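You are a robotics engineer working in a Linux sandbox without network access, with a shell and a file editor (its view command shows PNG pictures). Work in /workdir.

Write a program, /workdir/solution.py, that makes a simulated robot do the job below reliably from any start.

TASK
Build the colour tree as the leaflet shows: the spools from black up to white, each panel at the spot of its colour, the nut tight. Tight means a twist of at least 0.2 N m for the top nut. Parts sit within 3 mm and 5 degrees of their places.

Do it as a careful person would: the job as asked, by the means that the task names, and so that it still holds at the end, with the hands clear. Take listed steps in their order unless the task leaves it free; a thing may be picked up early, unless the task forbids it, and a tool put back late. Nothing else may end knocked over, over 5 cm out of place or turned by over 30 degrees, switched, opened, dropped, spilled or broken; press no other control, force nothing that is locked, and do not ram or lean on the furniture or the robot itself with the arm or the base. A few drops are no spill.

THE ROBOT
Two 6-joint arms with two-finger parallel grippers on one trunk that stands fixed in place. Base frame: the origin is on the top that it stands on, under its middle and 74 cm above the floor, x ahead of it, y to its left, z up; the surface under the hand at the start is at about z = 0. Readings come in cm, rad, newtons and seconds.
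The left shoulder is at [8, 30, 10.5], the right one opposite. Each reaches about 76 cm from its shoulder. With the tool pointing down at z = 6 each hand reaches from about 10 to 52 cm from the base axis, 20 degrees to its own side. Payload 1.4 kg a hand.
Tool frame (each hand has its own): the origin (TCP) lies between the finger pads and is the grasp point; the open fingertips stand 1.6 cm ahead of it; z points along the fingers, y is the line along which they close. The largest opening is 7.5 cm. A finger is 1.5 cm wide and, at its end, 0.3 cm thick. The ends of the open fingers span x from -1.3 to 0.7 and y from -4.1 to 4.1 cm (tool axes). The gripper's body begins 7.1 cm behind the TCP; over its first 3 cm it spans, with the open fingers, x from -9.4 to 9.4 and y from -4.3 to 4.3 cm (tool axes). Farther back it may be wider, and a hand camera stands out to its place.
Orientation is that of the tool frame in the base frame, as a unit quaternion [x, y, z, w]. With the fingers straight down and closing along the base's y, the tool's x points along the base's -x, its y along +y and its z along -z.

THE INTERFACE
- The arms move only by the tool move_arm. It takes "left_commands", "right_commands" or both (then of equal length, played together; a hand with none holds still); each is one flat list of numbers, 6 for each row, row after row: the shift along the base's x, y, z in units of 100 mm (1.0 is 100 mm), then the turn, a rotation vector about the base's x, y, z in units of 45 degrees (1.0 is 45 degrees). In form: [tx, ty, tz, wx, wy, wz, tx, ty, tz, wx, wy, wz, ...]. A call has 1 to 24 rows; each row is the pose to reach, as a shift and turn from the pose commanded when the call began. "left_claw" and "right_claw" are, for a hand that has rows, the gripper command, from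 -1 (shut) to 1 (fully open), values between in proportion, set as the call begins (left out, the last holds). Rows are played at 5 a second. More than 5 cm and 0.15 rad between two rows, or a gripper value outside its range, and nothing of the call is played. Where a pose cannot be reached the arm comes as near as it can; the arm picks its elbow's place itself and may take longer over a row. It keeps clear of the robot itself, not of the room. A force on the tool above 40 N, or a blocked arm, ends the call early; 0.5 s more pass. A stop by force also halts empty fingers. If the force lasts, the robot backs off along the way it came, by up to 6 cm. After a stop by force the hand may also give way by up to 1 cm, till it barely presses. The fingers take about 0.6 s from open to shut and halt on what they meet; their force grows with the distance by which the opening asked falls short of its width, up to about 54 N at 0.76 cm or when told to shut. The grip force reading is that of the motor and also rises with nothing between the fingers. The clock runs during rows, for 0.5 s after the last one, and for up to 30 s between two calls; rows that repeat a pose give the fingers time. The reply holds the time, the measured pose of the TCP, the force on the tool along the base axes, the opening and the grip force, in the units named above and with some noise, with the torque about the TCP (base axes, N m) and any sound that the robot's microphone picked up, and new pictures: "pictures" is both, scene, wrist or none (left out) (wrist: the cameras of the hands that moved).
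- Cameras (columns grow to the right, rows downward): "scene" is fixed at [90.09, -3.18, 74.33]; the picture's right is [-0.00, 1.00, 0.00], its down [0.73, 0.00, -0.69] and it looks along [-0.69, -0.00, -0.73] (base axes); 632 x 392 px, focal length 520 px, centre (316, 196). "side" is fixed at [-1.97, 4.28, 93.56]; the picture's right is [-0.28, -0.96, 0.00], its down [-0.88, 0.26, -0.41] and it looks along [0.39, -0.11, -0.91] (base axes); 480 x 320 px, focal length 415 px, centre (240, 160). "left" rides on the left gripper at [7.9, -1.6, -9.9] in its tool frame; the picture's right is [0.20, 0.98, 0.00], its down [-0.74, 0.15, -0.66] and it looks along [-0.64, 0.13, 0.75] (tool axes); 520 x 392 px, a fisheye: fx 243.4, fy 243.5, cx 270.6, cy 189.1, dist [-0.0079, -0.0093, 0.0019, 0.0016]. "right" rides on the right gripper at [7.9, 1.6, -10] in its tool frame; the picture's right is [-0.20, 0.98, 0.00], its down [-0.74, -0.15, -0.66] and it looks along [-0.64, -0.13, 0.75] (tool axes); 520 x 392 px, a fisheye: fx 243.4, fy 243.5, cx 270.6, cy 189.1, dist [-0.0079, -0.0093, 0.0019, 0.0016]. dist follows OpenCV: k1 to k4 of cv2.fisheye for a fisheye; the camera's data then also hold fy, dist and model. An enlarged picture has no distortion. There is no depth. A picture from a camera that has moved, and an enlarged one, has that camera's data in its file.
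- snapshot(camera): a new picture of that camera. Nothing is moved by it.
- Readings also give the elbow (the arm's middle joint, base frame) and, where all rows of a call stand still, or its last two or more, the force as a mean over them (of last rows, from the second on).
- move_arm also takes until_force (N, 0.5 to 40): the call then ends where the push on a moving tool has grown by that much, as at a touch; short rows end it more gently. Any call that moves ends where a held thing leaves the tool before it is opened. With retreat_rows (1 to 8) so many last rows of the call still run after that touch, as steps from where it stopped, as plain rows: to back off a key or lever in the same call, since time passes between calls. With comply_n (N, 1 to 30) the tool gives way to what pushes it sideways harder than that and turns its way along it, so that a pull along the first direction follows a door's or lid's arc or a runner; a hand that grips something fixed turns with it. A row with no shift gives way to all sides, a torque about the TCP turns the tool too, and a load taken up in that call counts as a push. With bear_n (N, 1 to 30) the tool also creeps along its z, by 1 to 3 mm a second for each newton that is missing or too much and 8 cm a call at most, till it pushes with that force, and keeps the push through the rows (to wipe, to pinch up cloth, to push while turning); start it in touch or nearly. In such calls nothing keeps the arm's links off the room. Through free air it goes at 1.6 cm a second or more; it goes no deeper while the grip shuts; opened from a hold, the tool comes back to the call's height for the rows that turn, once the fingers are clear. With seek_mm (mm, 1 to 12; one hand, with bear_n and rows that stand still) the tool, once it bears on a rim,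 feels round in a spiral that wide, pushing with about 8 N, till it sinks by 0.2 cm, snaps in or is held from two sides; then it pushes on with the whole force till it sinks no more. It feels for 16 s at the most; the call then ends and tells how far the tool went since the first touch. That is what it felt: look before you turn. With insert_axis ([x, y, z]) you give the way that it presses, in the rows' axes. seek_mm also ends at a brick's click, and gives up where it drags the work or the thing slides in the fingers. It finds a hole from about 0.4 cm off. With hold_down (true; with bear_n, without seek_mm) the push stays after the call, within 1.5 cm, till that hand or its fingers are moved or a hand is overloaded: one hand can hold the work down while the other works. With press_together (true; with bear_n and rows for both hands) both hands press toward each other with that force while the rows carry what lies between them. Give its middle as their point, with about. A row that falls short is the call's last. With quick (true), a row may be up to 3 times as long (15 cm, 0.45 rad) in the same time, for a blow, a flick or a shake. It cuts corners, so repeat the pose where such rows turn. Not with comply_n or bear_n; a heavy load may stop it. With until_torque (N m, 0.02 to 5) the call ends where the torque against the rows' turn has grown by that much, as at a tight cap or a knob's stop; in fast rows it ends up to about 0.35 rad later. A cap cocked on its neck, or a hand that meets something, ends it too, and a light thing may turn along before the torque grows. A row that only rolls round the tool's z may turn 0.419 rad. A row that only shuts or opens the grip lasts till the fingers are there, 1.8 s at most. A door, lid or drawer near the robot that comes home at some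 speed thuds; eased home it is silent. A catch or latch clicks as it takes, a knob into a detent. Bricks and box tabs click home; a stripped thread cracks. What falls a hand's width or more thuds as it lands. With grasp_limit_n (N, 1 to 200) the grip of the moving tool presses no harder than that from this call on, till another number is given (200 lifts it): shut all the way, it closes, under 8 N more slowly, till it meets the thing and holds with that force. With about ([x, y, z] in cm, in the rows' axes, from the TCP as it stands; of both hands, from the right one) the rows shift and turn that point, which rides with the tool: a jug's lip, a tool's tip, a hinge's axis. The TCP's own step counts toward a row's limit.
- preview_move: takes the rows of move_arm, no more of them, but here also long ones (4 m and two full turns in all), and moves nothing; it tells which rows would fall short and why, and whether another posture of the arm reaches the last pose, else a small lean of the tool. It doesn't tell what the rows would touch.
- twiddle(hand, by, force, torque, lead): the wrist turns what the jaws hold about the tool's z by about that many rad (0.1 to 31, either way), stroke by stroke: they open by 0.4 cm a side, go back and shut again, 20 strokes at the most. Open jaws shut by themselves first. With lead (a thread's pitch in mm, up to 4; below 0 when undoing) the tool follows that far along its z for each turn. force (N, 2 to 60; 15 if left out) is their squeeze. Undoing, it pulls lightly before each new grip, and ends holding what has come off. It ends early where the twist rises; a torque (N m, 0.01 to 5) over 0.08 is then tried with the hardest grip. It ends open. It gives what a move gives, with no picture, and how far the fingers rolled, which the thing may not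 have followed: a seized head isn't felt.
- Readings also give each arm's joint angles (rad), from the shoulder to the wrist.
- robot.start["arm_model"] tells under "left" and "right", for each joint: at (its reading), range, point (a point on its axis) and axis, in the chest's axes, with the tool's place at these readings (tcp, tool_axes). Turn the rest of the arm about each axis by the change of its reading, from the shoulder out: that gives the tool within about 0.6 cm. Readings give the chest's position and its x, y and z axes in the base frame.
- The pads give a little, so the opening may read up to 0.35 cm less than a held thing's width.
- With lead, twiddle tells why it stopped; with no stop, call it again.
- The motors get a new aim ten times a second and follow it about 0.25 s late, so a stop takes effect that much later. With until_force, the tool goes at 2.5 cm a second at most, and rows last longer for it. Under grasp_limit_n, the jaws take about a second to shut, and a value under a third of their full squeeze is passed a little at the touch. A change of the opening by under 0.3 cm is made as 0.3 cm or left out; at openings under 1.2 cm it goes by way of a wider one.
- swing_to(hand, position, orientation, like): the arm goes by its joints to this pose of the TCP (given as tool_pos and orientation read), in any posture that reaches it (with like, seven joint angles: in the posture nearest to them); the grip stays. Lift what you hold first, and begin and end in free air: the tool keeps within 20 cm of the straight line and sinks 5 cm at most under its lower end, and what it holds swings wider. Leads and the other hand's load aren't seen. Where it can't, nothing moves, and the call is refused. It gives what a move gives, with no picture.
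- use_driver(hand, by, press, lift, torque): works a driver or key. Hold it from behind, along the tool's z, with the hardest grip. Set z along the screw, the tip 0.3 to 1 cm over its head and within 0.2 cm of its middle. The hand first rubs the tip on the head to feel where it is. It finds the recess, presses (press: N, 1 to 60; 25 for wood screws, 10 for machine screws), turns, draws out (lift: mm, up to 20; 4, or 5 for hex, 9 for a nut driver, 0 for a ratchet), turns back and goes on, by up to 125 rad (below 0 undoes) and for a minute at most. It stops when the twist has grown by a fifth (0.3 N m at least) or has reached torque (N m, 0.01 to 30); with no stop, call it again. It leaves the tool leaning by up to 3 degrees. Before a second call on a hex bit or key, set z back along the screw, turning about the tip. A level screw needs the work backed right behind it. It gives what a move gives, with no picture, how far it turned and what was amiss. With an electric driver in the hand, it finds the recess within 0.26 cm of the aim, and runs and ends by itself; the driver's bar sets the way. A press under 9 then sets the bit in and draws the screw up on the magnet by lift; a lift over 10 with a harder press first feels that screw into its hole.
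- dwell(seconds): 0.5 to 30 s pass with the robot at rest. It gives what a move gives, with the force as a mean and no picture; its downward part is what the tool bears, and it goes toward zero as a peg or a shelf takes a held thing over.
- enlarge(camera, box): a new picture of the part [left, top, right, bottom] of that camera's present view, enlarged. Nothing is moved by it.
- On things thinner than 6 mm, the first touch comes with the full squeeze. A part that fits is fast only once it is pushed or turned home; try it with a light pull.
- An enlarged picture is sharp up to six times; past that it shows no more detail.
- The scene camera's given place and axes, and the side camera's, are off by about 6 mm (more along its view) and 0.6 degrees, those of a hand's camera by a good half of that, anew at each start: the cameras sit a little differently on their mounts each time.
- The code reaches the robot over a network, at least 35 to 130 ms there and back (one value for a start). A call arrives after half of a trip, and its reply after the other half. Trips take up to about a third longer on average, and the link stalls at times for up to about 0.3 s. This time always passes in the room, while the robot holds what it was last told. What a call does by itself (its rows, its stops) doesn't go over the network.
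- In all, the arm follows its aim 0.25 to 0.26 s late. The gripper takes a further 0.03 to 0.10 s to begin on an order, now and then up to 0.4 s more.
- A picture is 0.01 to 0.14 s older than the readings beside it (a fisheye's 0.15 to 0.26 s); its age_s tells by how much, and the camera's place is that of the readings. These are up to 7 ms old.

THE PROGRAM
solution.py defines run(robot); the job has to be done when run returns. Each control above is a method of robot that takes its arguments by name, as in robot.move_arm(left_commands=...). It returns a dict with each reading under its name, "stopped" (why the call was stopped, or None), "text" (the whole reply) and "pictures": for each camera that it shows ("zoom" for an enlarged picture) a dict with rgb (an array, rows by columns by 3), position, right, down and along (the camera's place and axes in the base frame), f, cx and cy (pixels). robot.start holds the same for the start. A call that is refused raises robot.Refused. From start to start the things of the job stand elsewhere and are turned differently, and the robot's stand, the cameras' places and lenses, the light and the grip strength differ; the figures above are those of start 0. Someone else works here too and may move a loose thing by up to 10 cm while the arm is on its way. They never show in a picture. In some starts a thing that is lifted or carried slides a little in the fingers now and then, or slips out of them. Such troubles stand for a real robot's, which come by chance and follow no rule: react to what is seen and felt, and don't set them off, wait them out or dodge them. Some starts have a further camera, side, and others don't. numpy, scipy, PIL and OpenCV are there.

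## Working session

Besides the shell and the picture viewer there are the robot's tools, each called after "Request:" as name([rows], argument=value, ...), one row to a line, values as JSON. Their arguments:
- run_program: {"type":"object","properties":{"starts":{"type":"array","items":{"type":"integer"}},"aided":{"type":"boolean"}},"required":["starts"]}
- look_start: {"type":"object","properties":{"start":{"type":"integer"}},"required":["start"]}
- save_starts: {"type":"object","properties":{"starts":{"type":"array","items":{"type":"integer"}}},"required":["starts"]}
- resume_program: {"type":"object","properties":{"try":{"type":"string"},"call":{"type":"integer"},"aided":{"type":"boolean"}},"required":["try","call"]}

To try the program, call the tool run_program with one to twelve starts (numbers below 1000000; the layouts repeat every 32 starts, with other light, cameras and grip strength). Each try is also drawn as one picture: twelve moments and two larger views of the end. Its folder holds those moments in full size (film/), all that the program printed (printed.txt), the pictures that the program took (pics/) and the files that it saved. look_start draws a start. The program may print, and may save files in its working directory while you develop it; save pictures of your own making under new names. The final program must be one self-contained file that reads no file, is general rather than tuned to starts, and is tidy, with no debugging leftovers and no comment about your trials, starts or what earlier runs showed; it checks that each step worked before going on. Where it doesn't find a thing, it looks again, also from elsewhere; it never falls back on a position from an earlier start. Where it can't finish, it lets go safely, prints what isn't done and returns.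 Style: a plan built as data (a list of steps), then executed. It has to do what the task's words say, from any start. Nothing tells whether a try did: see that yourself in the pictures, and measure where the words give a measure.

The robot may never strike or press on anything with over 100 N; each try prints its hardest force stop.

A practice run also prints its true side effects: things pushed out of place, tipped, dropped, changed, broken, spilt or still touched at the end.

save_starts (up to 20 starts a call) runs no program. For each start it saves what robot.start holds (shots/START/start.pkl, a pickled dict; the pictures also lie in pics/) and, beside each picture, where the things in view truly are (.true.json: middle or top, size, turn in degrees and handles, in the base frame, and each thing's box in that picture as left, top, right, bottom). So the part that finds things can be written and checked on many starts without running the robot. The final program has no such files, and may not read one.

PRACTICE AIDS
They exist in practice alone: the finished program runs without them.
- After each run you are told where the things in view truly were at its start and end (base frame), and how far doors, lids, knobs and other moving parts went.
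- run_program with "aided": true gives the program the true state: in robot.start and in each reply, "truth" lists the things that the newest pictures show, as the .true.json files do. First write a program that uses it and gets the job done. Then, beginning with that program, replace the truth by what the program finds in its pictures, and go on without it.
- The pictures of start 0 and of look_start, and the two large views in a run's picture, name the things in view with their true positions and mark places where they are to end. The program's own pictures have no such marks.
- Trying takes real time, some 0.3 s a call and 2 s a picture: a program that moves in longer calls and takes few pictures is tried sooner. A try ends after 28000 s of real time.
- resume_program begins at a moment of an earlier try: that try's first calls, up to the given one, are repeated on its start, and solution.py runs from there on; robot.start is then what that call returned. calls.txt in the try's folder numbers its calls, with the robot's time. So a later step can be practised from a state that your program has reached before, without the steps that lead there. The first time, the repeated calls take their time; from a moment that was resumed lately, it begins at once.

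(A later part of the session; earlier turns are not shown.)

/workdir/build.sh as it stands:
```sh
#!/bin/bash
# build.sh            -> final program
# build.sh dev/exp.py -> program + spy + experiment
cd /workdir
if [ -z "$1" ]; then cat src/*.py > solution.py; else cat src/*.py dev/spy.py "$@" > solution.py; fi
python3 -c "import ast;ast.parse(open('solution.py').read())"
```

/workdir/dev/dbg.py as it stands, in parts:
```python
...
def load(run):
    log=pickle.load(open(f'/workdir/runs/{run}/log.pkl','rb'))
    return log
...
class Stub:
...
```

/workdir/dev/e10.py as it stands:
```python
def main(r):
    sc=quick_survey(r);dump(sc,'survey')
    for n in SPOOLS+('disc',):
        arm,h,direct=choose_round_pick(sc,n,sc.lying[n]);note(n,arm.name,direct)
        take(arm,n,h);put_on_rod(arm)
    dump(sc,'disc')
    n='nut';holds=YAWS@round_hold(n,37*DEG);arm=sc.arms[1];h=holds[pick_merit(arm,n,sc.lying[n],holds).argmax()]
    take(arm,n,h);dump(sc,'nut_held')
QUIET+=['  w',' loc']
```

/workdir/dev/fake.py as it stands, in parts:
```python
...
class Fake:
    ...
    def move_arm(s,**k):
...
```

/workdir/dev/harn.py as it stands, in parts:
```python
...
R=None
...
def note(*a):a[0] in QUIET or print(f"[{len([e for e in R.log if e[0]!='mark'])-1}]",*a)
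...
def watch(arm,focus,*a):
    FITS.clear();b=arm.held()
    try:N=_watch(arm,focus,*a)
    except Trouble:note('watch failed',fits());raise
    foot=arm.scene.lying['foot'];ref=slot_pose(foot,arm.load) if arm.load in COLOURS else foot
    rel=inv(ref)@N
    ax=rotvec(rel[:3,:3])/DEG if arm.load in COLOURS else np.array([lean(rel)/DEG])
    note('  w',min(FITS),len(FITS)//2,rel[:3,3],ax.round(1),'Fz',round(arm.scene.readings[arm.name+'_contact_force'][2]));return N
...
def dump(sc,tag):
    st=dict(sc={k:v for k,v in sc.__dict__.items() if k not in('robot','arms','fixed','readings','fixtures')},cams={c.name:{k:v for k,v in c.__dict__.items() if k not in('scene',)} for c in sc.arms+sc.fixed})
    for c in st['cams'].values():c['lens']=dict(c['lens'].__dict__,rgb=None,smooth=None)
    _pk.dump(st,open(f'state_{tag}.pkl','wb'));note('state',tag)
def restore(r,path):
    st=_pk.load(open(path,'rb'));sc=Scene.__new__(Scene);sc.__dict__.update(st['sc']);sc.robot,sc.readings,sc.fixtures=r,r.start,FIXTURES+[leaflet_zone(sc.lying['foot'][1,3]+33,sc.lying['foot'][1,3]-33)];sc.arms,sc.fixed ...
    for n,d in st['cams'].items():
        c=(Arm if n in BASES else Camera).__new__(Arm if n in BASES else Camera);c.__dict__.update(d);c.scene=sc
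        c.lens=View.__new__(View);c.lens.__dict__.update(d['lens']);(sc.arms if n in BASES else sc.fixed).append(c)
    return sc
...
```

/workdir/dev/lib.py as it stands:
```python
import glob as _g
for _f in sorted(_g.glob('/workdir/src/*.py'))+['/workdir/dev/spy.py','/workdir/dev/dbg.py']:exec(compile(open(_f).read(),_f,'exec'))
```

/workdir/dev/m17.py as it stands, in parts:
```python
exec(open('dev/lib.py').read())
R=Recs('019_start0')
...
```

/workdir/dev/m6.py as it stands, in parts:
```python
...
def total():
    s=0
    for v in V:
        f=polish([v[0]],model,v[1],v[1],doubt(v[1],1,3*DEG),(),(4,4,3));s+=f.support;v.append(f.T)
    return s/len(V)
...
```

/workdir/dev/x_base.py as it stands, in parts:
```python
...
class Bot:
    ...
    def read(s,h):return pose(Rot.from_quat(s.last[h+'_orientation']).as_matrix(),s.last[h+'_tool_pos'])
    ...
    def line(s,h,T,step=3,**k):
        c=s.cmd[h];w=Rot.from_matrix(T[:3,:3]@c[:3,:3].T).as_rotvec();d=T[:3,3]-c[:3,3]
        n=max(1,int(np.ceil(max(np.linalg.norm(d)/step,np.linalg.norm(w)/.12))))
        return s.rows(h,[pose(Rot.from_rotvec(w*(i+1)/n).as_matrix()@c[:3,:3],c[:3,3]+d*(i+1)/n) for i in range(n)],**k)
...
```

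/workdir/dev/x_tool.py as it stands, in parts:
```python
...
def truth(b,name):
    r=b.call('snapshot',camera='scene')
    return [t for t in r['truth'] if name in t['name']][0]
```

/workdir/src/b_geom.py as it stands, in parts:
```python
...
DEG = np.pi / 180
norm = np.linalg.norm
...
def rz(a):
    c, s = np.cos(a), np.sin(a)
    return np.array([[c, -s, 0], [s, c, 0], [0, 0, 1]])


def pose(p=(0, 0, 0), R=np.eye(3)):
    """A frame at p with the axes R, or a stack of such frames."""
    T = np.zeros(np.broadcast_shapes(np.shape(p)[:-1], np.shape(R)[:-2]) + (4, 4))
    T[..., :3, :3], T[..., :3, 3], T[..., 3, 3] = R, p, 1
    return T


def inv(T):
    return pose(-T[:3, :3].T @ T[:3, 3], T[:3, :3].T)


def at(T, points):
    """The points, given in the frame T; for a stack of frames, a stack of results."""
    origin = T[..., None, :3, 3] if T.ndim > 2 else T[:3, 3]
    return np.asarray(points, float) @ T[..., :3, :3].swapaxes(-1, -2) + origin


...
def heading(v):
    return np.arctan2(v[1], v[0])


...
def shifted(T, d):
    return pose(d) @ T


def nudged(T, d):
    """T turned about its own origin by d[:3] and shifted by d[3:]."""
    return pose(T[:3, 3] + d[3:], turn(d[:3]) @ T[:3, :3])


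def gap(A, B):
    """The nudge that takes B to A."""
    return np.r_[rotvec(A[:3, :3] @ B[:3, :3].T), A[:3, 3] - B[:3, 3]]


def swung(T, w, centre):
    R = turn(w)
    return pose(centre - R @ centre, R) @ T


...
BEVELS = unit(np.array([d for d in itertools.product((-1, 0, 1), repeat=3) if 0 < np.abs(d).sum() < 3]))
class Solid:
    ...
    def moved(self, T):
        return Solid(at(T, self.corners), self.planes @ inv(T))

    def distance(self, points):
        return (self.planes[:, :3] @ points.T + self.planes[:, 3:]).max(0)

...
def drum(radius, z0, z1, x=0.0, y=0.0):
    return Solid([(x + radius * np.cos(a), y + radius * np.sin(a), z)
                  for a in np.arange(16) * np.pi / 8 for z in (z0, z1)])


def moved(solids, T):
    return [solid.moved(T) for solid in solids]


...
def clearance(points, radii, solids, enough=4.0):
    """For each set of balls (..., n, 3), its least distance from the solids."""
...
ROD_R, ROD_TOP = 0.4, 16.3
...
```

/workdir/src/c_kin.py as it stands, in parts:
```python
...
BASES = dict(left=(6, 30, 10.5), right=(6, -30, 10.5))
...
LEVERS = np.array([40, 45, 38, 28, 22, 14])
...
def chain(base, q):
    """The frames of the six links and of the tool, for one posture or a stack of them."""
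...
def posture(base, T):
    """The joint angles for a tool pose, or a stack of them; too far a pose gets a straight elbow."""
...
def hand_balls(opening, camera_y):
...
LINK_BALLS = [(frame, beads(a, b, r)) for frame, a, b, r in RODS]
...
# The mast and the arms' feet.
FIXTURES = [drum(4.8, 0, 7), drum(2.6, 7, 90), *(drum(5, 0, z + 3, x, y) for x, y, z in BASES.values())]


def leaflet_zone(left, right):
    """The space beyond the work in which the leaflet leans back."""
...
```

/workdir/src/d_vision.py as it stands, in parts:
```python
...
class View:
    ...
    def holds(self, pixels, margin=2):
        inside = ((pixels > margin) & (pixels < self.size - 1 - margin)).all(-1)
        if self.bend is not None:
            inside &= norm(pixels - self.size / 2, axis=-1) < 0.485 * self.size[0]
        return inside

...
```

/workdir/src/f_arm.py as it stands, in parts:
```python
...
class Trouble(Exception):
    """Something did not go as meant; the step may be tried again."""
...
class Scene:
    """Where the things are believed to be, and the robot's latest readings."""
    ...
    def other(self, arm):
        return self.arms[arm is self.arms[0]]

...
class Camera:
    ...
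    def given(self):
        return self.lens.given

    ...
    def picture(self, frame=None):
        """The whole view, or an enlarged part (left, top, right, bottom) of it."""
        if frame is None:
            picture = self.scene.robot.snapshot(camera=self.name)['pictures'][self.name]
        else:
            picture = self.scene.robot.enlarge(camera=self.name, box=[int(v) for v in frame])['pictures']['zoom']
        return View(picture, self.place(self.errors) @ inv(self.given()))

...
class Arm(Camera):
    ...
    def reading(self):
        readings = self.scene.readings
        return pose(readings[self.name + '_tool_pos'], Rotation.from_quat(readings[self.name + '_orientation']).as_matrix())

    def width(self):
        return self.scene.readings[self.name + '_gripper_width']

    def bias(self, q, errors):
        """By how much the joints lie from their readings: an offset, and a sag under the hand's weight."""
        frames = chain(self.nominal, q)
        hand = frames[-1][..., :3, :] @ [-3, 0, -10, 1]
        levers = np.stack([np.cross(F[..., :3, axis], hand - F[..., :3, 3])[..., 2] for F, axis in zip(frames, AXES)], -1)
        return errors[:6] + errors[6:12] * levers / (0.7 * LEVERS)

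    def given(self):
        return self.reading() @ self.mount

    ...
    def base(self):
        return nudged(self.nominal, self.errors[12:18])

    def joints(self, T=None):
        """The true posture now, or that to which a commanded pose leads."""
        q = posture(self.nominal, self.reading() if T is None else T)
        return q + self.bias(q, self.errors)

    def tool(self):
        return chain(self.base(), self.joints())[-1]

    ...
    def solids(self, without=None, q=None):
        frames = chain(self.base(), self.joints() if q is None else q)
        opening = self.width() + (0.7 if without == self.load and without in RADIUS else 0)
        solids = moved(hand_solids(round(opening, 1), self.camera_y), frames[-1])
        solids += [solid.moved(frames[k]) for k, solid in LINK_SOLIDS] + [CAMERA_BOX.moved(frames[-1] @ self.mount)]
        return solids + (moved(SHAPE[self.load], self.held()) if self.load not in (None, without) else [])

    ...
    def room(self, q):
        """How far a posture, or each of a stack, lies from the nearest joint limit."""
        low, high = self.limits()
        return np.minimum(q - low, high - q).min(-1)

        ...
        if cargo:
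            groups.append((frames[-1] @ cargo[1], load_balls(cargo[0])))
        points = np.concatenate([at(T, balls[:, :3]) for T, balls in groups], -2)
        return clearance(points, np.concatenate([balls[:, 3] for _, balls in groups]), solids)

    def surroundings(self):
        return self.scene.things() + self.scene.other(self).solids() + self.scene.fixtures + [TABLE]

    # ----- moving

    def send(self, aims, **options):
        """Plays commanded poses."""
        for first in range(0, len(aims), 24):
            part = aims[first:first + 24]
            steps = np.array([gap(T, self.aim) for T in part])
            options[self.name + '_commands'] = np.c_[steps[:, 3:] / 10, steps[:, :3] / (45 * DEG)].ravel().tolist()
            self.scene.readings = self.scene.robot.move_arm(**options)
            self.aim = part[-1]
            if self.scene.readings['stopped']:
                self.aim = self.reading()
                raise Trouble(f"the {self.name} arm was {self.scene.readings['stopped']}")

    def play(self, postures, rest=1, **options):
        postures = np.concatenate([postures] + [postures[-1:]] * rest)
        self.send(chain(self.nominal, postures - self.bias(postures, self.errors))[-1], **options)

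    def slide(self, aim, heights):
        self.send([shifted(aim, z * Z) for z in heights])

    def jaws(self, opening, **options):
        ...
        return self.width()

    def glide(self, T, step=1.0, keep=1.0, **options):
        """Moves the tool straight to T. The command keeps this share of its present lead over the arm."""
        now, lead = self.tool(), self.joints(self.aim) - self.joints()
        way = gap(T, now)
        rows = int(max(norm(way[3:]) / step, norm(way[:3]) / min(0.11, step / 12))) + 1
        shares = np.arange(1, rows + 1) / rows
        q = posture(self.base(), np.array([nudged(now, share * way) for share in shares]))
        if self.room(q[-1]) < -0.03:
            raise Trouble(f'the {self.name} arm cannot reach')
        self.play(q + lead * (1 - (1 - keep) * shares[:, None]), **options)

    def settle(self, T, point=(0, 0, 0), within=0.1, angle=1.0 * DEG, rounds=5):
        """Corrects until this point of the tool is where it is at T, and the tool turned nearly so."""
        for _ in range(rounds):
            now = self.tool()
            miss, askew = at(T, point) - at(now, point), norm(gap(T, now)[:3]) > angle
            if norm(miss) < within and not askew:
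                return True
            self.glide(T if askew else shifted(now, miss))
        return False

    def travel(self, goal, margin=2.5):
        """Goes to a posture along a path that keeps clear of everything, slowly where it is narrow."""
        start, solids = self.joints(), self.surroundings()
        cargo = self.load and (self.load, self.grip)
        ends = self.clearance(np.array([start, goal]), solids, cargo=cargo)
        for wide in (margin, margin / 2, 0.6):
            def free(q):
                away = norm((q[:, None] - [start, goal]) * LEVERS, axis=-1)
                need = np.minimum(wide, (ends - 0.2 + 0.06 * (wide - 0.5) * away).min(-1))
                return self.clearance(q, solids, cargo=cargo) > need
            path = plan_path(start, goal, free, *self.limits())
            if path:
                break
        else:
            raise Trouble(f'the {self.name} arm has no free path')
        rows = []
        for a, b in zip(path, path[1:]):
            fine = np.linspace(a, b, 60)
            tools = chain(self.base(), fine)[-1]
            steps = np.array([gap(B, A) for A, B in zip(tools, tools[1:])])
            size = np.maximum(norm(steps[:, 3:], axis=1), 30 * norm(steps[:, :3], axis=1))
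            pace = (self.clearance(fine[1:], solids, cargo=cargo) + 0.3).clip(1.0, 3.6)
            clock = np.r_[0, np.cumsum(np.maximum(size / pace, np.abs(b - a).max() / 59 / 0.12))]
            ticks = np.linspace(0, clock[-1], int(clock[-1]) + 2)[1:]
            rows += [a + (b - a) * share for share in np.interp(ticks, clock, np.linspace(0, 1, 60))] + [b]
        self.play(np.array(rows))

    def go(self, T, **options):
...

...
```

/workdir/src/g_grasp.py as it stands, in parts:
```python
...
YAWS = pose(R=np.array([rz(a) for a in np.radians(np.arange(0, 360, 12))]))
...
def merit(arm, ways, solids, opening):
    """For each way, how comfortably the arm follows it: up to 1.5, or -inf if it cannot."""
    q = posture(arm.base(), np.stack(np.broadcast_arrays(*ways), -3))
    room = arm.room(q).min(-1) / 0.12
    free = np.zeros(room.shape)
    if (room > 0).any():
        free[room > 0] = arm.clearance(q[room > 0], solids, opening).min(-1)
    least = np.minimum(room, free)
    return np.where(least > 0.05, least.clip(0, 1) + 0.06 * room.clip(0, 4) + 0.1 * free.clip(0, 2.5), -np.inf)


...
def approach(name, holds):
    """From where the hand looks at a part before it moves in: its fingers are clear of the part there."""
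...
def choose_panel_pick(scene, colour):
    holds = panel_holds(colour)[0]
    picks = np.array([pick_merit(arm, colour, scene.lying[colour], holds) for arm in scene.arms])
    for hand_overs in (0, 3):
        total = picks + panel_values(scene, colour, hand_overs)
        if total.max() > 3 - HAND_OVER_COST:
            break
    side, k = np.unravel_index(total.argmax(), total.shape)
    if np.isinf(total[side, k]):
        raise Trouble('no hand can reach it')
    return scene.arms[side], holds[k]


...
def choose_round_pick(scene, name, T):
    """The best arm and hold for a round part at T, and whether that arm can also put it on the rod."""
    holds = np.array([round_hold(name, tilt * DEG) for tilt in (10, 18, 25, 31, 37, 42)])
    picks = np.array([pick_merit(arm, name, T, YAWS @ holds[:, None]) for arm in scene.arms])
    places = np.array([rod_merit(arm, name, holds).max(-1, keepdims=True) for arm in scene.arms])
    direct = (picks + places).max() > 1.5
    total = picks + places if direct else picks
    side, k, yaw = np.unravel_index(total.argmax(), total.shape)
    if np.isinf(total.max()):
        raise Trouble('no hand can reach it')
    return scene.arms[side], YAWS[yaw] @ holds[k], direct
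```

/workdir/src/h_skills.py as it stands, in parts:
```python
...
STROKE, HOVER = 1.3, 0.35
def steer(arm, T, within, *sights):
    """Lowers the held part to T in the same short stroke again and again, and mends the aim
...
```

```bash
cd /workdir; export OMP_NUM_THREADS=1 OPENBLAS_NUM_THREADS=1; cat > dev/m20.py <<'E'
exec(open('dev/lib.py').read())
import re,collections
out,rd=pickle.load(open('runs/022_start32/prev.pkl','rb'))
log=load('022_start32');sc=Scene(Stub(log[0][2]));sc.readings=rd
for a in sc.arms:a.errors=a.errors*0
print(collections.Counter(re.sub(r'[-\d.]+','#',t.split(':',1)[-1].split('(')[-1].split(';')[0]) for _,_,t in out).most_common(12))
print([t for _,_,t in out if 'body' in t][:3])
def parts(arm,q):
    fr=chain(arm.base(),q);hb=hand_balls(7.5,arm.camera_y)
    g={f'L{i}':(fr[k],b) for i,(k,b) in enumerate(LINK_BALLS)}
    g['cam']=(fr[-1],hb[hb[:,0]>2]);g['body']=(fr[-1],hb[(hb[:,0]<=2)&(hb[:,2]<-6)]);g['fing']=(fr[-1],hb[(hb[:,0]<=2)&(hb[:,2]>=-6)])
    res=[]
    own=sc.arms.index(arm)
    for on,sol in dict(mf=FIXTURES[:1],mast=FIXTURES[1:2],own=[FIXTURES[2+own]],oth=[FIXTURES[3-own]],arm=sc.other(arm).solids()).items():
        for n,(T,b) in g.items():
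            if on=='own' and n=='L0':continue
            P=at(T,b[:,:3]);d=np.min([s.distance(P)-b[:,3] for s in sol],0);res.append((round(d.min(),1),n,on,P[d.argmin()].round(0)))
    return sorted(res,key=lambda x:x[0])[0]
bad=[];good=[]
for n,Q,t in out:
    arm=sc.arms[n=='right']
    if 'every row' in t:good.append(parts(arm,Q[-1]));continue
    m=re.search(r'\(row (\d+): ([^;]*)',t)
    if m and 'body' in m[2] and int(m[1])>5:k=int(m[1])-1;bad.append((parts(arm,Q[k]),parts(arm,Q[k-1])[0],n[0]))
for b in sorted(bad,key=lambda b:-b[0][0])[:45]:print(*b[0],b[1],b[2])
print(len(bad),'good',len(good))
for g in sorted(good,key=lambda b:b[0])[:25]:print(*g)
E
python3 dev/m20.py
```

```text
[("row #: the arm would meet the robot's body", 165), ('every row is in reach', 137), ('row #: the arm would meet the other arm', 27), ('# is at the shoulder)', 27), ('row #: the arm is stretched', 1)]
["right hand would fall short: row 5 (row 5: the arm would meet the robot's body; short by 0.5 cm and 4.939 rad; another posture of the arm reaches the last pose)", "right hand would fall short: row 19, 20, 21, 22, 23, 24 (row 19: the arm would meet the robot's body; short by 0.9 cm and 0.0 rad; no clear posture reaches the last pose from here)", "left hand would fall short: row 19, 20, 21, 22, 23, 24 (row 19: the arm would meet the robot's body; short by 0.6 cm and 0.017 rad; no clear posture reaches the last pose from here)"]
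9.8 fing oth [19. 22.  8.] 11.3 r
6.1 fing own [ 11. -18.   8.] 6.2 r
5.3 fing mf [ 8.  9. 12.] 6.2 r
5.1 body mf [8. 8. 7.] 5.5 l
4.7 fing own [ 11. -20.  12.] 4.7 r
4.4 cam oth [ 11. -20.   4.] 5.5 l
4.4 fing mf [10. -5.  9.] 4.9 r
4.3 body mast [ 7.  5. 19.] 4.8 l
4.3 L1 mast [11.  1. 32.] 4.7 l
4.1 L1 mast [10.  3. 31.] 5.2 l
3.9 fing own [ 10. -20.  11.] 4.6 r
3.8 L3 own [12. 19. 18.] 3.8 l
3.7 fing mast [ 7.  4. 16.] 4.1 l
3.7 cam mf [7. 8. 7.] 3.8 l
3.7 fing own [12. 21. 10.] 4.4 l
3.6 cam own [11. 27. 19.] 3.8 l
3.6 cam own [-1. 38. 17.] 4.2 l
3.6 cam mf [  1. -10.   7.] 3.6 r
3.5 fing oth [ 13. -24.  11.] 5.2 l
3.2 fing mf [ 5. -8.  4.] 3.5 r
3.1 fing own [  4. -39.  12.] 3.7 r
3.0 fing oth [  9. -21.  11.] 3.8 l
3.0 L3 oth [15. 23. 17.] 4.3 r
3.0 fing own [ 7. 39. 12.] 3.7 l
2.9 cam own [ 15. -33.  17.] 3.4 r
2.8 fing oth [ 9. 22.  1.] 3.3 r
2.5 fing mast [ 5.  4. 20.] 3.0 l
2.5 fing own [10. 22. 10.] 2.5 l
2.5 fing own [11. 22.  8.] 2.5 l
2.3 fing own [ 11. -23.  10.] 3.0 r
2.1 L1 mast [ 9.  3. 30.] 2.9 l
2.0 fing own [ 11. -23.   9.] 2.0 r
2.0 L3 oth [12. 25. 19.] 2.9 r
1.9 cam own [ 10. -34.  17.] 2.2 r
1.8 fing mast [ 6.  1. 19.] 2.5 l
1.7 cam own [  9. -36.  17.] 2.0 r
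1.6 cam own [ 14. -26.   6.] 2.1 r
1.6 fing own [11. 24.  7.] 1.5 l
1.5 cam own [10. 33. 17.] 1.7 l
1.5 body mast [ 6. -1. 15.] 2.4 r
1.4 cam own [ 9. 26. 17.] 1.7 l
1.3 fing own [ 12. -35.  10.] 2.0 r
1.2 L1 mast [ 8.  2. 32.] 2.4 r
1.2 cam own [14. 29. 15.] 1.9 l
1.1 fing oth [ 12. -25.  11.] 2.2 l
142 good 137
-5.8 L1 mast [ 1. -1. 32.]
-4.2 cam mast [ 0. -0. 21.]
-4.1 L3 mast [ 2. -1. 27.]
-3.9 L3 mast [ 2. -0. 46.]
-3.6 L1 mast [ 3.  1. 39.]
-3.2 L1 mast [ 3. -1. 28.]
-3.1 L1 mast [ 4. -0. 37.]
-3.0 L1 mast [ 2.  3. 31.]
-2.4 L3 mast [ 4.  1. 20.]
-2.3 cam mast [ 2. -1. 14.]
-1.9 body mast [ 1.  2. 17.]
-1.6 cam mast [ 2. -2. 31.]
-1.4 fing mast [ 2.  2. 16.]
-1.0 L3 arm [ 6. 24. 27.]
-0.5 cam mast [ 3. -3. 17.]
-0.5 L3 mast [ 6.  0. 31.]
-0.5 L1 mast [ 6. -1. 32.]
-0.4 L2 mast [ 6. -2. 29.]
-0.4 cam mast [ 1. -4. 16.]
-0.4 cam mast [ 4.  1. 18.]
-0.2 cam arm [-0. 21. 22.]
-0.2 L1 mast [ 7. -1. 26.]
-0.1 body mf [5. 1. 9.]
0.0 fing mf [3. 4. 7.]
0.0 fing mast [-0. -3. 26.]
```

```bash
cd /workdir; export OMP_NUM_THREADS=1 OPENBLAS_NUM_THREADS=1; cat > dev/m21.py <<'E'
exec(open('dev/lib.py').read())
import re
out,rd=pickle.load(open('runs/022_start32/prev.pkl','rb'))
log=load('022_start32');sc=Scene(Stub(log[0][2]));sc.readings=rd
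for a in sc.arms:a.errors=a.errors*0
G=[];B=[]
for n,Q,t in out:
    arm=sc.arms[n=='right'];s=1 if n=='left' else -1
    m=re.search(r'\(row (\d+): ([^;]*)',t);k=int(m[1])-1 if m else 24
    T=chain(arm.base(),Q)[-1]
    for i in range(4,k):G.append((s,Q[i],T[i]))
    if m and 'body' in m[2] and k>4:B.append((s,Q[k],T[k]))
im=np.full((1000,1500,3),255,np.uint8)
def P(s,T,p):v=at(T,p)*[1,s,1];return v
for j,p in enumerate([(0,0,0),(-4.4,0,-9)]):
  for L,c,r in((G,(0,170,0),1),(B,(0,0,255),4)):
    for s,q,T in L:
        v=P(s,T,p)
        if P(s,T,(0,0,0))[2]<14:cv2.circle(im,(int(j*750+375-v[1]*8),int(400-v[0]*10)),r,c,-1)
        if abs(v[1])<16:cv2.circle(im,(int(j*750+100+np.hypot(*v[:2])*12),int(990-v[2]*10)),r,c,-1)
  for x,y in((0,0),(6,30),(6,-30)):cv2.circle(im,(int(j*750+375-y*8),int(400-x*10)),8,(255,0,0),2)
  cv2.line(im,(j*750+100,500),(j*750+100,990),(255,0,0));cv2.line(im,(j*750+220,500),(j*750+220,990),(200,200,200))
cv2.imwrite('/tmp/a.png',im)
pickle.dump((G,B),open('/tmp/gb.pkl','wb'));print(len(G),len(B))
E
python3 dev/m21.py
```

```text
5131 142
```

View /tmp/a.png

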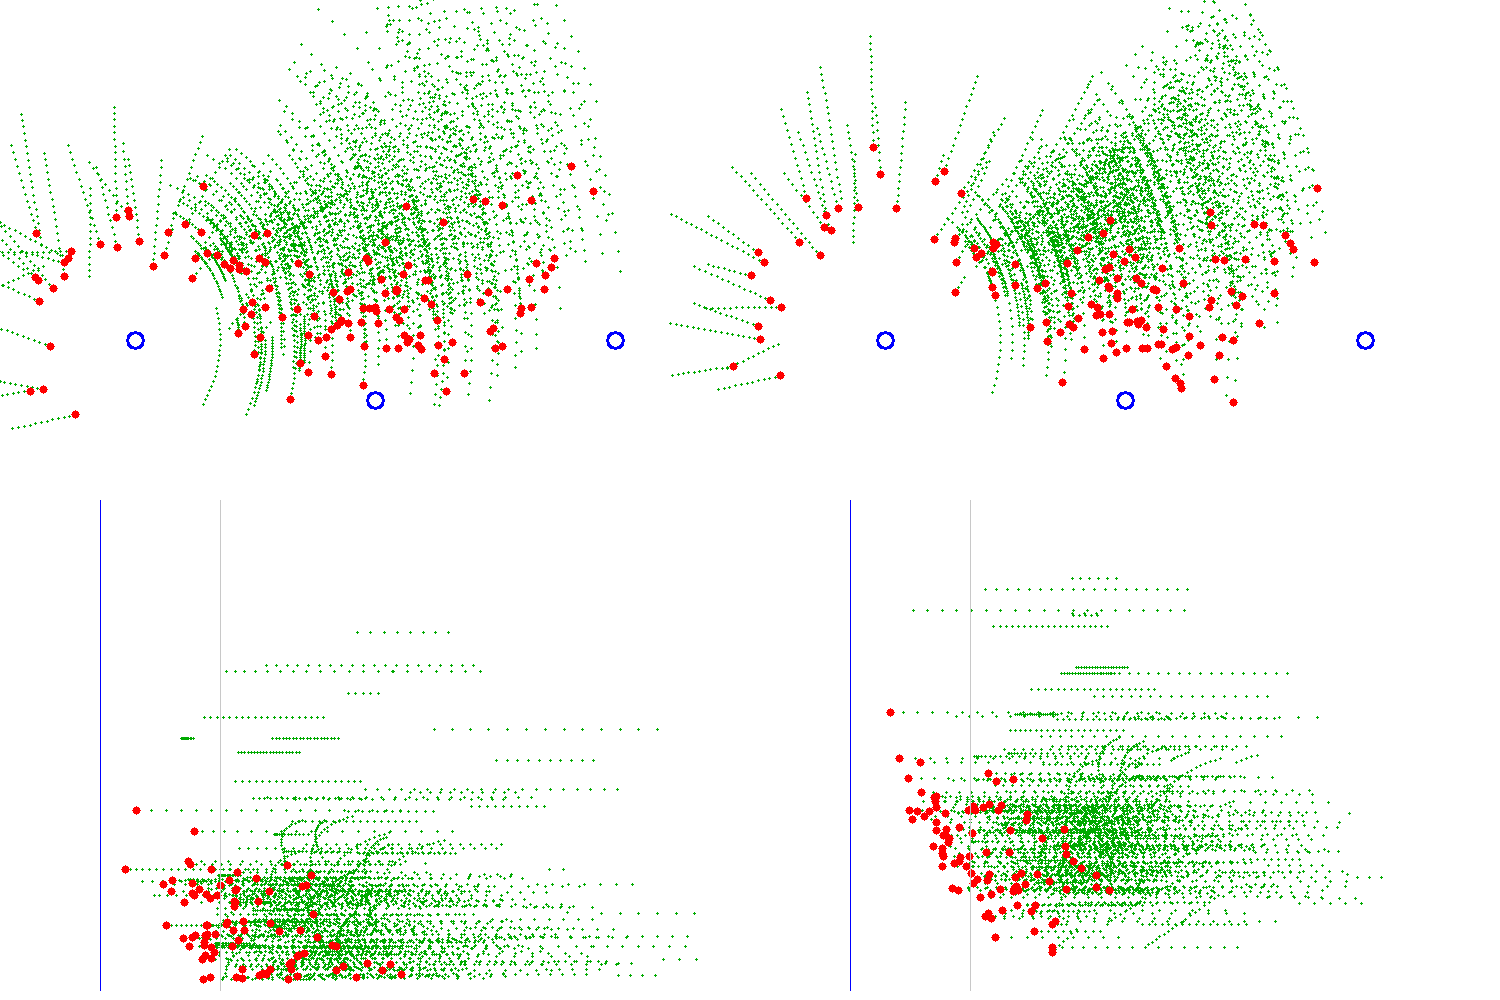

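```bash
cd /workdir; export OMP_NUM_THREADS=1 OPENBLAS_NUM_THREADS=1; cat > dev/m22.py <<'E'
exec(open('dev/lib.py').read())
from scipy.optimize import minimize
G,B=pickle.load(open('/tmp/gb.pkl','rb'))
def pts(L):
    o=[]
    for s,q,T in L:
        hb=hand_balls(7.5,-1.6*s);fr=chain(pose((6,30*s,10.5)),q)
        g=[(fr[k],b) for k,b in LINK_BALLS[1:]]+[(T,hb)]
        P=np.concatenate([at(F,b[:,:3]) for F,b in g])*[1,s,1];r=np.concatenate([b[:,3] for _,b in g]);o.append(np.c_[P,r])
    return np.array(o)
g,b=pts(G),pts(B)
def cyl(P,x,y,r,h,sl=0):
    a=np.hypot(P[...,0]-x+sl*P[...,2],P[...,1]-y)-r;c=P[...,2]-h
    return (np.hypot(a.clip(0),c.clip(0))+np.maximum(a,c).clip(None,0)-P[...,3]).min(-1)
def D(P,p):return np.array([cyl(P,p[0],0,p[1],p[2],p[6]),cyl(P,p[3],30,p[4],p[5]),cyl(P,p[3],-30,p[4],p[5])])
p=np.array([0,8,20,6,8,15,0.]);g=g[D(g,p).min(0)<6]
def L(p):return np.logaddexp(0,-D(g,p).min(0)*1.5).sum()+6*np.logaddexp(0,D(b,p).min(0).clip(None,4)*1.5).sum()
r=minimize(L,p,method='Powell',options=dict(maxfev=500));print(r.x,r.fun);p=r.x
for k in range(3):
    db,dg=D(b,p),D(g,p);print(k,np.percentile(db[k][db.argmin(0)==k],[0,10,50,90,97,100]),np.percentile(dg[k][dg.argmin(0)==k],[0,1,5,20]))
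E
python3 dev/m22.py
```

```text
[-2.32  8.81 26.34  3.61  8.5  14.16  0.43] 1512.8551718476233
0 [-7.08 -2.46 -0.82  1.55  5.44  6.02] [-6.01 -1.57 -0.07  2.14]
1 [-3.85 -1.59  0.03  2.21  3.49  4.18] [-3.23 -1.62 -0.22  1.23]
2 [-3.52 -2.35  0.17  4.2   6.69  8.36] [-3.66 -1.97 -0.7   1.4 ]
```

```bash
cd /workdir; export OMP_NUM_THREADS=1 OPENBLAS_NUM_THREADS=1; python3 - <<'E'
def sub(p,a,b):
    s=open(p).read();assert s.count(a)==1,(p,a,s.count(a));open(p,'w').write(s.replace(a,b))
sub('src/c_kin.py',"""FIXTURES = [drum(4.8, 0, 7), drum(2.6, 7, 90), *(drum(5, 0, z + 3, x, y) for x, y, z in BASES.values())]
""","""FIXTURES = [drum(4.8, 0, 7), drum(2.6, 7, 90), *(drum(5, 0, z + 3, x, y) for x, y, z in BASES.values())]
# About where the robot's controller, going by its readings, does not let an arm go.
KEEP_OUT = [drum(9, 0, 14, -3), *(drum(8.5, 0, 14, 3.6, y) for _, y, _ in BASES.values())]
""")
sub('src/f_arm.py',"""    # ----- moving

    def send(self, aims, **options):
        \"\"\"Plays commanded poses.\"\"\"
        for first in range(0, len(aims), 24):
            part = aims[first:first + 24]
            steps = np.array([gap(T, self.aim) for T in part])
            options[self.name + '_commands'] = np.c_[steps[:, 3:] / 10, steps[:, :3] / (45 * DEG)].ravel().tolist()
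            self.scene.readings = self.scene.robot.move_arm(**options)
""","""    def keep_out(self):
        return moved(KEEP_OUT, self.base() @ inv(self.nominal))

    def allowed(self, *tools):
        \"\"\"Whether the controller would let the arm go through these poses to the last of them.\"\"\"
        q = posture(self.base(), np.array(tools))
        aims = self.aims(np.r_[np.linspace(self.joints(), q[0], 12)[1:], q[1:]])
        return f' {len(aims)} (' not in self.scene.robot.preview_move(**self.rows(aims))['text']

    # ----- moving

    def aims(self, postures):
        return chain(self.nominal, postures - self.bias(postures, self.errors))[-1]

    def rows(self, aims):
        steps = np.array([gap(T, self.aim) for T in aims])
        return {self.name + '_commands': np.c_[steps[:, 3:] / 10, steps[:, :3] / (45 * DEG)].ravel().tolist()}

    def send(self, aims, **options):
        \"\"\"Plays commanded poses, with further ones between those that lie too far apart.\"\"\"
        aims = [T for A, B in zip([self.aim, *aims], aims) for T in between(A, B, 4.5, 0.14)]
        for first in range(0, len(aims), 24):
            part = aims[first:first + 24]
            self.scene.readings = self.scene.robot.move_arm(**self.rows(part), **options)
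""")
sub('src/f_arm.py',"""        postures = np.concatenate([postures] + [postures[-1:]] * rest)
        self.send(chain(self.nominal, postures - self.bias(postures, self.errors))[-1], **options)
""","""        self.send(self.aims(np.concatenate([postures] + [postures[-1:]] * rest)), **options)
""")
sub('src/f_arm.py',"""        now, lead = self.tool(), self.joints(self.aim) - self.joints()
        way = gap(T, now)
        rows = int(max(norm(way[3:]) / step, norm(way[:3]) / min(0.11, step / 12))) + 1
        shares = np.arange(1, rows + 1) / rows
        q = posture(self.base(), np.array([nudged(now, share * way) for share in shares]))
        if self.room(q[-1]) < -0.03:
            raise Trouble(f'the {self.name} arm cannot reach')
        self.play(q + lead * (1 - (1 - keep) * shares[:, None]), **options)
""","""        lead = self.joints(self.aim) - self.joints()
        q = posture(self.base(), between(self.tool(), T, step, min(0.11, step / 12)))
        if self.room(q[-1]) < -0.03:
            raise Trouble(f'the {self.name} arm cannot reach')
        self.play(q + lead * np.linspace(1, keep, len(q) + 1)[1:, None], **options)
""")
sub('src/f_arm.py',"""                return True
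            self.glide(T if askew else shifted(now, miss))
        return False
""","""                return
            if norm(gap(self.aim, self.reading())[3:]) > 1.8:
                self.glide(now, keep=0)
                raise Trouble(f'the {self.name} hand does not follow')
            self.glide(T if askew else shifted(now, miss))
""")
sub('src/f_arm.py',"""        start, solids = self.joints(), self.surroundings()
        cargo = self.load and (self.load, self.grip)
        ends = self.clearance(np.array([start, goal]), solids, cargo=cargo)
        for wide in (margin, margin / 2, 0.6):
            def free(q):
                away = norm((q[:, None] - [start, goal]) * LEVERS, axis=-1)
                need = np.minimum(wide, (ends - 0.2 + 0.06 * (wide - 0.5) * away).min(-1))
                return self.clearance(q, solids, cargo=cargo) > need
""","""        start, solids, barred = self.joints(), self.surroundings(), self.keep_out()
        cargo = self.load and (self.load, self.grip)
        ends = self.clearance(np.array([start, goal]), solids, cargo=cargo)
        least = min(1, self.clearance(np.array([start, goal]), barred).min() - 0.3)
        for wide in (margin, margin / 2, 0.6):
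            def free(q):
                away = norm((q[:, None] - [start, goal]) * LEVERS, axis=-1)
                need = np.minimum(wide, (ends - 0.2 + 0.06 * (wide - 0.5) * away).min(-1))
                return (self.clearance(q, solids, cargo=cargo) > need) & (self.clearance(q, barred) > least)
""")
sub('src/b_geom.py',"""def swung(T, w, centre):""","""def between(A, B, shift, angle):
    \"\"\"Evenly spaced poses after A and up to B, no farther apart than given.\"\"\"
    way = gap(B, A)
    count = int(max(norm(way[3:]) / shift, norm(way[:3]) / angle)) + 1
    return np.array([nudged(A, way * k / count) for k in range(1, count + 1)])


def swung(T, w, centre):""")
sub('src/g_grasp.py',"""    free = np.zeros(room.shape)
    if (room > 0).any():
        free[room > 0] = arm.clearance(q[room > 0], solids, opening).min(-1)
    least = np.minimum(room, free)
    return np.where(least > 0.05, least.clip(0, 1) + 0.06 * room.clip(0, 4) + 0.1 * free.clip(0, 2.5), -np.inf)
""","""    free, off = np.zeros((2,) + room.shape)
    if (room > 0).any():
        free[room > 0] = arm.clearance(q[room > 0], solids, opening).min(-1)
        off[room > 0] = arm.clearance(q[room > 0], arm.keep_out(), opening).min(-1)
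    least = np.minimum(room, free)
    worth = least.clip(0, 1) + 0.06 * room.clip(0, 4) + 0.1 * free.clip(0, 2.5) - 0.08 * (3 - off).clip(0)
    return np.where(least > 0.05, worth, -np.inf)


def best_pick(scene, name, T, holds, merits):
    \"\"\"The arm and hold of the highest merit that the controller allows.\"\"\"
    order = np.argsort(-merits, axis=None)[:min(60, np.isfinite(merits).sum())]
    for side, k in zip(*np.unravel_index(order, (2, len(holds)))):
        if scene.arms[side].allowed(T @ approach(name, holds[k]), T @ holds[k]):
            return scene.arms[side], holds[k]
    raise Trouble('no hand can reach it')
""")
sub('src/g_grasp.py',"""    side, k = np.unravel_index(total.argmax(), total.shape)
    if np.isinf(total[side, k]):
        raise Trouble('no hand can reach it')
    return scene.arms[side], holds[k]
""","""    return best_pick(scene, colour, scene.lying[colour], holds, total)
""")
sub('src/g_grasp.py',"""    total = picks + places if direct else picks
    side, k, yaw = np.unravel_index(total.argmax(), total.shape)
    if np.isinf(total.max()):
        raise Trouble('no hand can reach it')
    return scene.arms[side], YAWS[yaw] @ holds[k], direct
""","""    return *best_pick(scene, name, T, (YAWS @ holds[:, None]).reshape(-1, 4, 4), picks + places if direct else picks), direct
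""")
E
cat >> dev/dbg.py <<'E'
Stub.preview_move=lambda s,**k:dict(text='')
E
./build.sh dev/harn.py dev/e10.py; python3 dev/m14.py 0 3 11
```

```text
{'red': 493, 'orange': 655, 'yellow': 707, 'green': 541, 'blue': 496, 'purple': 459}
0 r37:1.4/1.5 r37:1.5/1.5 r37:1.4/1.5 r37:1.5/1.5 r37:1.5/1.5 yel r37+:1.5>l135->r-15+/0.9 ora l45+:1.5>r-60-/1.4 red r37+:1.5>l-60-/1.5 pur l45+:1.5>r-135->l-60-/1.4 blu l37+:1.5>r180+>l-90->r30+/1.3 gre r30+:1.5/1.1 r42:1.5/1.4 r37:1.4/1.4 26
3 l37:1.5/1.5 r42:1.5/1.5 r37:1.4/1.5 r37:1.5/1.5 r42:0.1/1.5 yel r37+:1.5/1.4 ora l37+:1.5/1.4 red r37+:1.5>l180+>r-30-/1.2 pur l75+:1.4>r-60-/1.4 blu l60+:1.4>r-45+/1.2 gre r30+:1.5/1.1 l42:1.5/1.4 l37:1.5/1.4 2
11 r37:1.5/1.5 l37:1.4/1.5 l37:1.5/1.5 l31:1.4/1.5 l10:0.1R yel r45+:1.5/1.2 ora l37+:1.5/1.4 red r37+:1.5>l180+>r-60-/1.4 pur l75+:1.4>r-60-/1.5 blu l37+:1.5>r180+>l-30-/1.3 gre r45+:1.5>l-60+/1.3 l37:1.4/1.4 r42:1.3/1.4 7
```

Request:
run_program(starts=[32], aided=true)

```text
start 32: the program ran to its end; ended at 359 s after 326 calls; force stops 0; side effects: ct nut is still touched; picture: runs/023_start32/film.png
truly, at the start (base frame, cm): colour tree foot middle [40.0, -3.3, 8.2], turned 161.0 degrees; black spool middle [8.1, -11.7, 1.2], turned -48.0 degrees; dark grey spool middle [21.2, 2.6, 1.2], turned 59.0 degrees; middle grey spool middle [30.2, -26.7, 1.2], turned -100.0 degrees; light grey spool middle [15.1, -3.5, 1.2], turned 4.0 degrees; white spool middle [16.7, 9.6, 1.2], turned -3.0 degrees; red colour panel middle [43.7, -25.5, 7.4], turned 11.0 degrees; orange colour panel middle [44.5, 19.7, 7.4], turned -33.0 degrees; yellow colour panel middle [44.9, -31.6, 7.4], turned 11.0 degrees; green colour panel middle [42.5, -19.5, 7.4], turned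 11.0 degrees; blue colour panel middle [41.1, 14.5, 7.4], turned -33.0 degrees; purple colour panel middle [47.9, 25.1, 7.3], turned -33.0 degrees; top disc middle [25.2, 18.5, 0.4], turned -100.0 degrees; top nut middle [27.9, -36.2, 0.9], turned -19.0 degrees; slotted stand middle [43.3, 20.2, 1.1], turned -33.0 degrees; slotted stand middle [42.5, -26.0, 1.1], turned 11.0 degrees
truly, at the end (base frame, cm): colour tree foot middle [40.0, -3.3, 8.2], turned 161.0 degrees; black spool middle [40.0, -3.3, 3.8], turned 176.0 degrees; dark grey spool middle [40.0, -3.2, 6.2], turned 9.0 degrees; middle grey spool middle [40.0, -3.3, 8.5], turned -31.0 degrees; light grey spool middle [40.0, -3.3, 10.9], turned -114.0 degrees; white spool middle [40.1, -3.3, 13.3], turned -91.0 degrees; red colour panel middle [43.7, -25.5, 7.4], turned 11.0 degrees; orange colour panel middle [44.5, 19.7, 7.4], turned -33.0 degrees; yellow colour panel middle [44.9, -31.6, 7.4], turned 11.0 degrees; green colour panel middle [42.5, -19.5, 7.4], turned 11.0 degrees; blue colour panel middle [41.1, 14.5, 7.4], turned -33.0 degrees; purple colour panel middle [47.9, 25.1, 7.3], turned -33.0 degrees; top disc middle [40.1, -3.3, 14.9], turned -151.0 degrees; top nut middle [27.9, -36.2, 4.1], turned -13.0 degrees; slotted stand middle [42.5, -26.0, 1.1], turned 11.0 degrees; paint pot middle [68.0, -53.0, 5.0], turned -108.0 degrees
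[44] state survey
[45] black right True
[91]  confirm 0.85/779 0.72/372 [0.04 0.02 0.01] [-0.1  0.1  0. ]
[92] dark grey right True
[136]  confirm 0.75/875 0.68/360 [-0.    0.06 -0.01] [ 0.1 -0.1 -0. ]
[137] middle grey right True
[181]  confirm 0.74/849 0.68/328 [-0.02  0.02 -0.  ] [ 0. -0. -0.]
[182] light grey right True
[227]  confirm 0.75/696 0.65/344 [-0.03  0.01 -0.01] [ 0.2  0.1 -0. ]
[228] white right True
[271]  confirm 0.77/576 0.65/316 [-0.01  0.01 -0.01] [ 0.2  0.  -0. ]
[272] disc right True
[314]  confirm 0.80/408 0.81/416 [ 0.    0.01 -0.07] [ 0.1  0.2 -0. ]
[314] state disc
[326] state nut_held
```

```bash
cd /workdir; cat > dev/e12.py <<'E'
def tr(tag,arm):
    rd=arm.scene.readings;t=R.truth['top nut'];f=R.truth['colour tree foot']
    note(tag,'nut',t['centre'],t['yaw'],t['tilt'],'foot',f['centre'][:2],f['yaw'],f['tilt'],'F',rd[arm.name+'_contact_force'],'M',rd[arm.name+'_torque'],'w',arm.width(),'rel',(inv(arm.scene.lying['foot'])@arm.tool()@GRIP[0])[:3,3])
GRIP=[None]
def main(r):
    sc=restore(r,'/workdir/runs/023_start32/state_nut_held.pkl');arm=sc.arms[1];foot=sc.lying['foot'];n='nut'
    hold=inv(arm.grip);yaws=np.radians(np.arange(0,360,4));Y4=pose(R=np.array([rz(a) for a in yaws]))
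    q=posture(arm.base(),np.array([shifted(foot@Y4@hold,z*Z) for z in(18,15.4)]));ok=arm.room(q).min(0)>.1
    mid=heading([np.cos(yaws[ok]).sum(),np.sin(yaws[ok]).sum()]);half=min(ok.sum()*2-2,50)*DEG;print('half',half/DEG)
    def place(a,z):return foot@pose(z*Z,rz(mid+a))
    tip=at(foot,(ROD_TOP+.5)*Z+1.2*BEVELS)
    arm.go(place(half,ROD_TOP+1.8)@hold);watch(arm,tip,sc.fixed)
    steer(arm,place(half,ROD_TOP+HOVER),.06,tip,sc.fixed);GRIP[0]=arm.grip;tr('hover',arm)
    for k in range(3):
        arm.slide(arm.aim,[-.1,-.2,-.3,-.3]);watch(arm,tip,sc.fixed);GRIP[0]=arm.grip;tr('down',arm)
    sc.mid,sc.half=mid,half;dump(sc,'on_tip')
E
./build.sh dev/harn.py dev/e12.py
```

```text
(no output)
```

Request:
resume_program(try="023_start32", call=326, aided=true)

```text
start 32: the program ran to its end; ended at 384 s after 39 calls; force stops 0; side effects: ct nut is still touched; picture: runs/024_start32/film.png
truly, at the start (base frame, cm): colour tree foot middle [40.0, -3.3, 8.2], turned 161.0 degrees; black spool middle [8.1, -11.7, 1.2], turned -48.0 degrees; dark grey spool middle [21.2, 2.6, 1.2], turned 59.0 degrees; middle grey spool middle [30.2, -26.7, 1.2], turned -100.0 degrees; light grey spool middle [15.1, -3.5, 1.2], turned 4.0 degrees; white spool middle [16.7, 9.6, 1.2], turned -3.0 degrees; red colour panel middle [43.7, -25.5, 7.4], turned 11.0 degrees; orange colour panel middle [44.5, 19.7, 7.4], turned -33.0 degrees; yellow colour panel middle [44.9, -31.6, 7.4], turned 11.0 degrees; green colour panel middle [42.5, -19.5, 7.4], turned 11.0 degrees; blue colour panel middle [41.1, 14.5, 7.4], turned -33.0 degrees; purple colour panel middle [47.9, 25.1, 7.3], turned -33.0 degrees; top disc middle [25.2, 18.5, 0.4], turned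 -100.0 degrees; top nut middle [27.9, -36.2, 0.9], turned -19.0 degrees; slotted stand middle [43.3, 20.2, 1.1], turned -33.0 degrees; slotted stand middle [42.5, -26.0, 1.1], turned 11.0 degrees
truly, at the end (base frame, cm): colour tree foot middle [40.0, -3.3, 8.2], turned 161.0 degrees; black spool middle [40.0, -3.3, 3.8], turned 176.0 degrees; dark grey spool middle [40.0, -3.2, 6.2], turned 9.0 degrees; middle grey spool middle [40.0, -3.3, 8.5], turned -31.0 degrees; light grey spool middle [40.0, -3.3, 10.9], turned -114.0 degrees; white spool middle [40.1, -3.3, 13.3], turned -91.0 degrees; red colour panel middle [43.7, -25.5, 7.4], turned 11.0 degrees; orange colour panel middle [44.5, 19.7, 7.4], turned -33.0 degrees; yellow colour panel middle [44.9, -31.6, 7.4], turned 11.0 degrees; green colour panel middle [42.5, -19.5, 7.4], turned 11.0 degrees; blue colour panel middle [41.1, 14.5, 7.4], turned -33.0 degrees; purple colour panel middle [47.9, 25.1, 7.3], turned -33.0 degrees; top disc middle [40.1, -3.3, 14.9], turned -151.0 degrees; top nut middle [40.0, -3.3, 16.9], turned 23.0 degrees; leaflet middle [64.9, -8.3, 13.3], turned -89.0 degrees; slotted stand middle [42.5, -26.0, 1.1], turned 11.0 degrees
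half 50.0
[8]   w 0.20/404 1 [ 0.02 -0.17 18.18] [0.9] Fz -2
[14]   w 0.61/340 1 [ 0.26  0.13 16.6 ] [0.8] Fz 1
[19]   w 0.60/340 1 [ 0.07 -0.08 16.62] [1.1] Fz 1
[24]   w 0.61/340 1 [ 0.06  0.04 16.58] [1.4] Fz 2
[24] hover nut [40.0, -3.3, 17.4] 24.0 2 foot [40.0, -3.3] 161.0 0 F [3.9, 2.3, 2.4] M [0.0, 0.04, 0.01] w 2.53 rel [ 0.06  0.04 16.58]
[29]   w 0.59/340 1 [ 0.03  0.03 16.34] [1.4] Fz 1
[29] down nut [40.1, -3.3, 17.2] 24.0 1 foot [40.0, -3.3] 161.0 0 F [3.1, 1.7, 0.9] M [0.01, 0.05, -0.04] w 2.53 rel [ 0.03  0.03 16.34]
[34]   w 0.61/332 1 [ 0.05  0.01 16.11] [0.3] Fz 3
[34] down nut [40.0, -3.3, 16.9] 23.0 0 foot [40.0, -3.3] 161.0 0 F [2.9, 2.0, 3.0] M [-0.09, 0.07, 0.0] w 2.53 rel [ 0.05  0.01 16.11]
[39]   w 0.62/340 1 [ 0.05 -0.01 16.1 ] [0.2] Fz 4
[39] down nut [40.0, -3.3, 16.9] 23.0 0 foot [40.0, -3.3] 161.0 0 F [1.7, 0.4, 4.5] M [-0.1, 0.06, 0.01] w 2.53 rel [ 0.05 -0.01 16.1 ]
[39] state on_tip
```

```bash
cd /workdir; cat > dev/e13.py <<'E'
exec(open('/workdir/dev/e12.py').read().split('def main')[0])
def main(r):
    sc=restore(r,'/workdir/runs/024_start32/state_on_tip.pkl');arm=sc.arms[1];foot=sc.lying['foot'];n='nut';GRIP[0]=arm.grip
    mid,half=sc.mid,sc.half;hold=inv(arm.grip);z=16.1
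    def place(a,z):return foot@pose(z*Z,rz(mid+a))
    tip=at(foot,(ROD_TOP+.5)*Z+1.2*BEVELS)
    def arc(a,b,z,**k):
        lead=arm.joints(arm.aim)-arm.joints()
        q=posture(arm.base(),np.array([place(x,z)@hold for x in np.linspace(a,b,int(abs(a-b)/.11)+2)[1:]]))
        arm.play(q+LEAD,**k)
    LEAD=0
    print('lead',gap(arm.aim,arm.reading()),np.degrees(arm.joints(arm.aim)-arm.joints()))
    for k in range(4):
        for a,b in((half,half/3),(half/3,-half/3),(-half/3,-half)):
            arc(a,b,z-.15);sc.fixed[0].picture();tr(f's{k}',arm)
        print('lead',gap(arm.aim,arm.reading()),np.degrees(arm.joints(arm.aim)-arm.joints()))
        z=watch(arm,tip,sc.fixed)[2,3]
        arm.jaws(4.0);tr('open',arm);arc(-half,half,z);tr('back',arm)
        arm.settle(place(half,z)@hold,within=.08);print('lead',gap(arm.aim,arm.reading()),np.degrees(arm.joints(arm.aim)-arm.joints()))
        arm.jaws(0,grasp_limit_n=25);sc.fixed[0].picture();tr('shut',arm)
E
./build.sh dev/harn.py dev/e13.py
```

```text
(no output)
```

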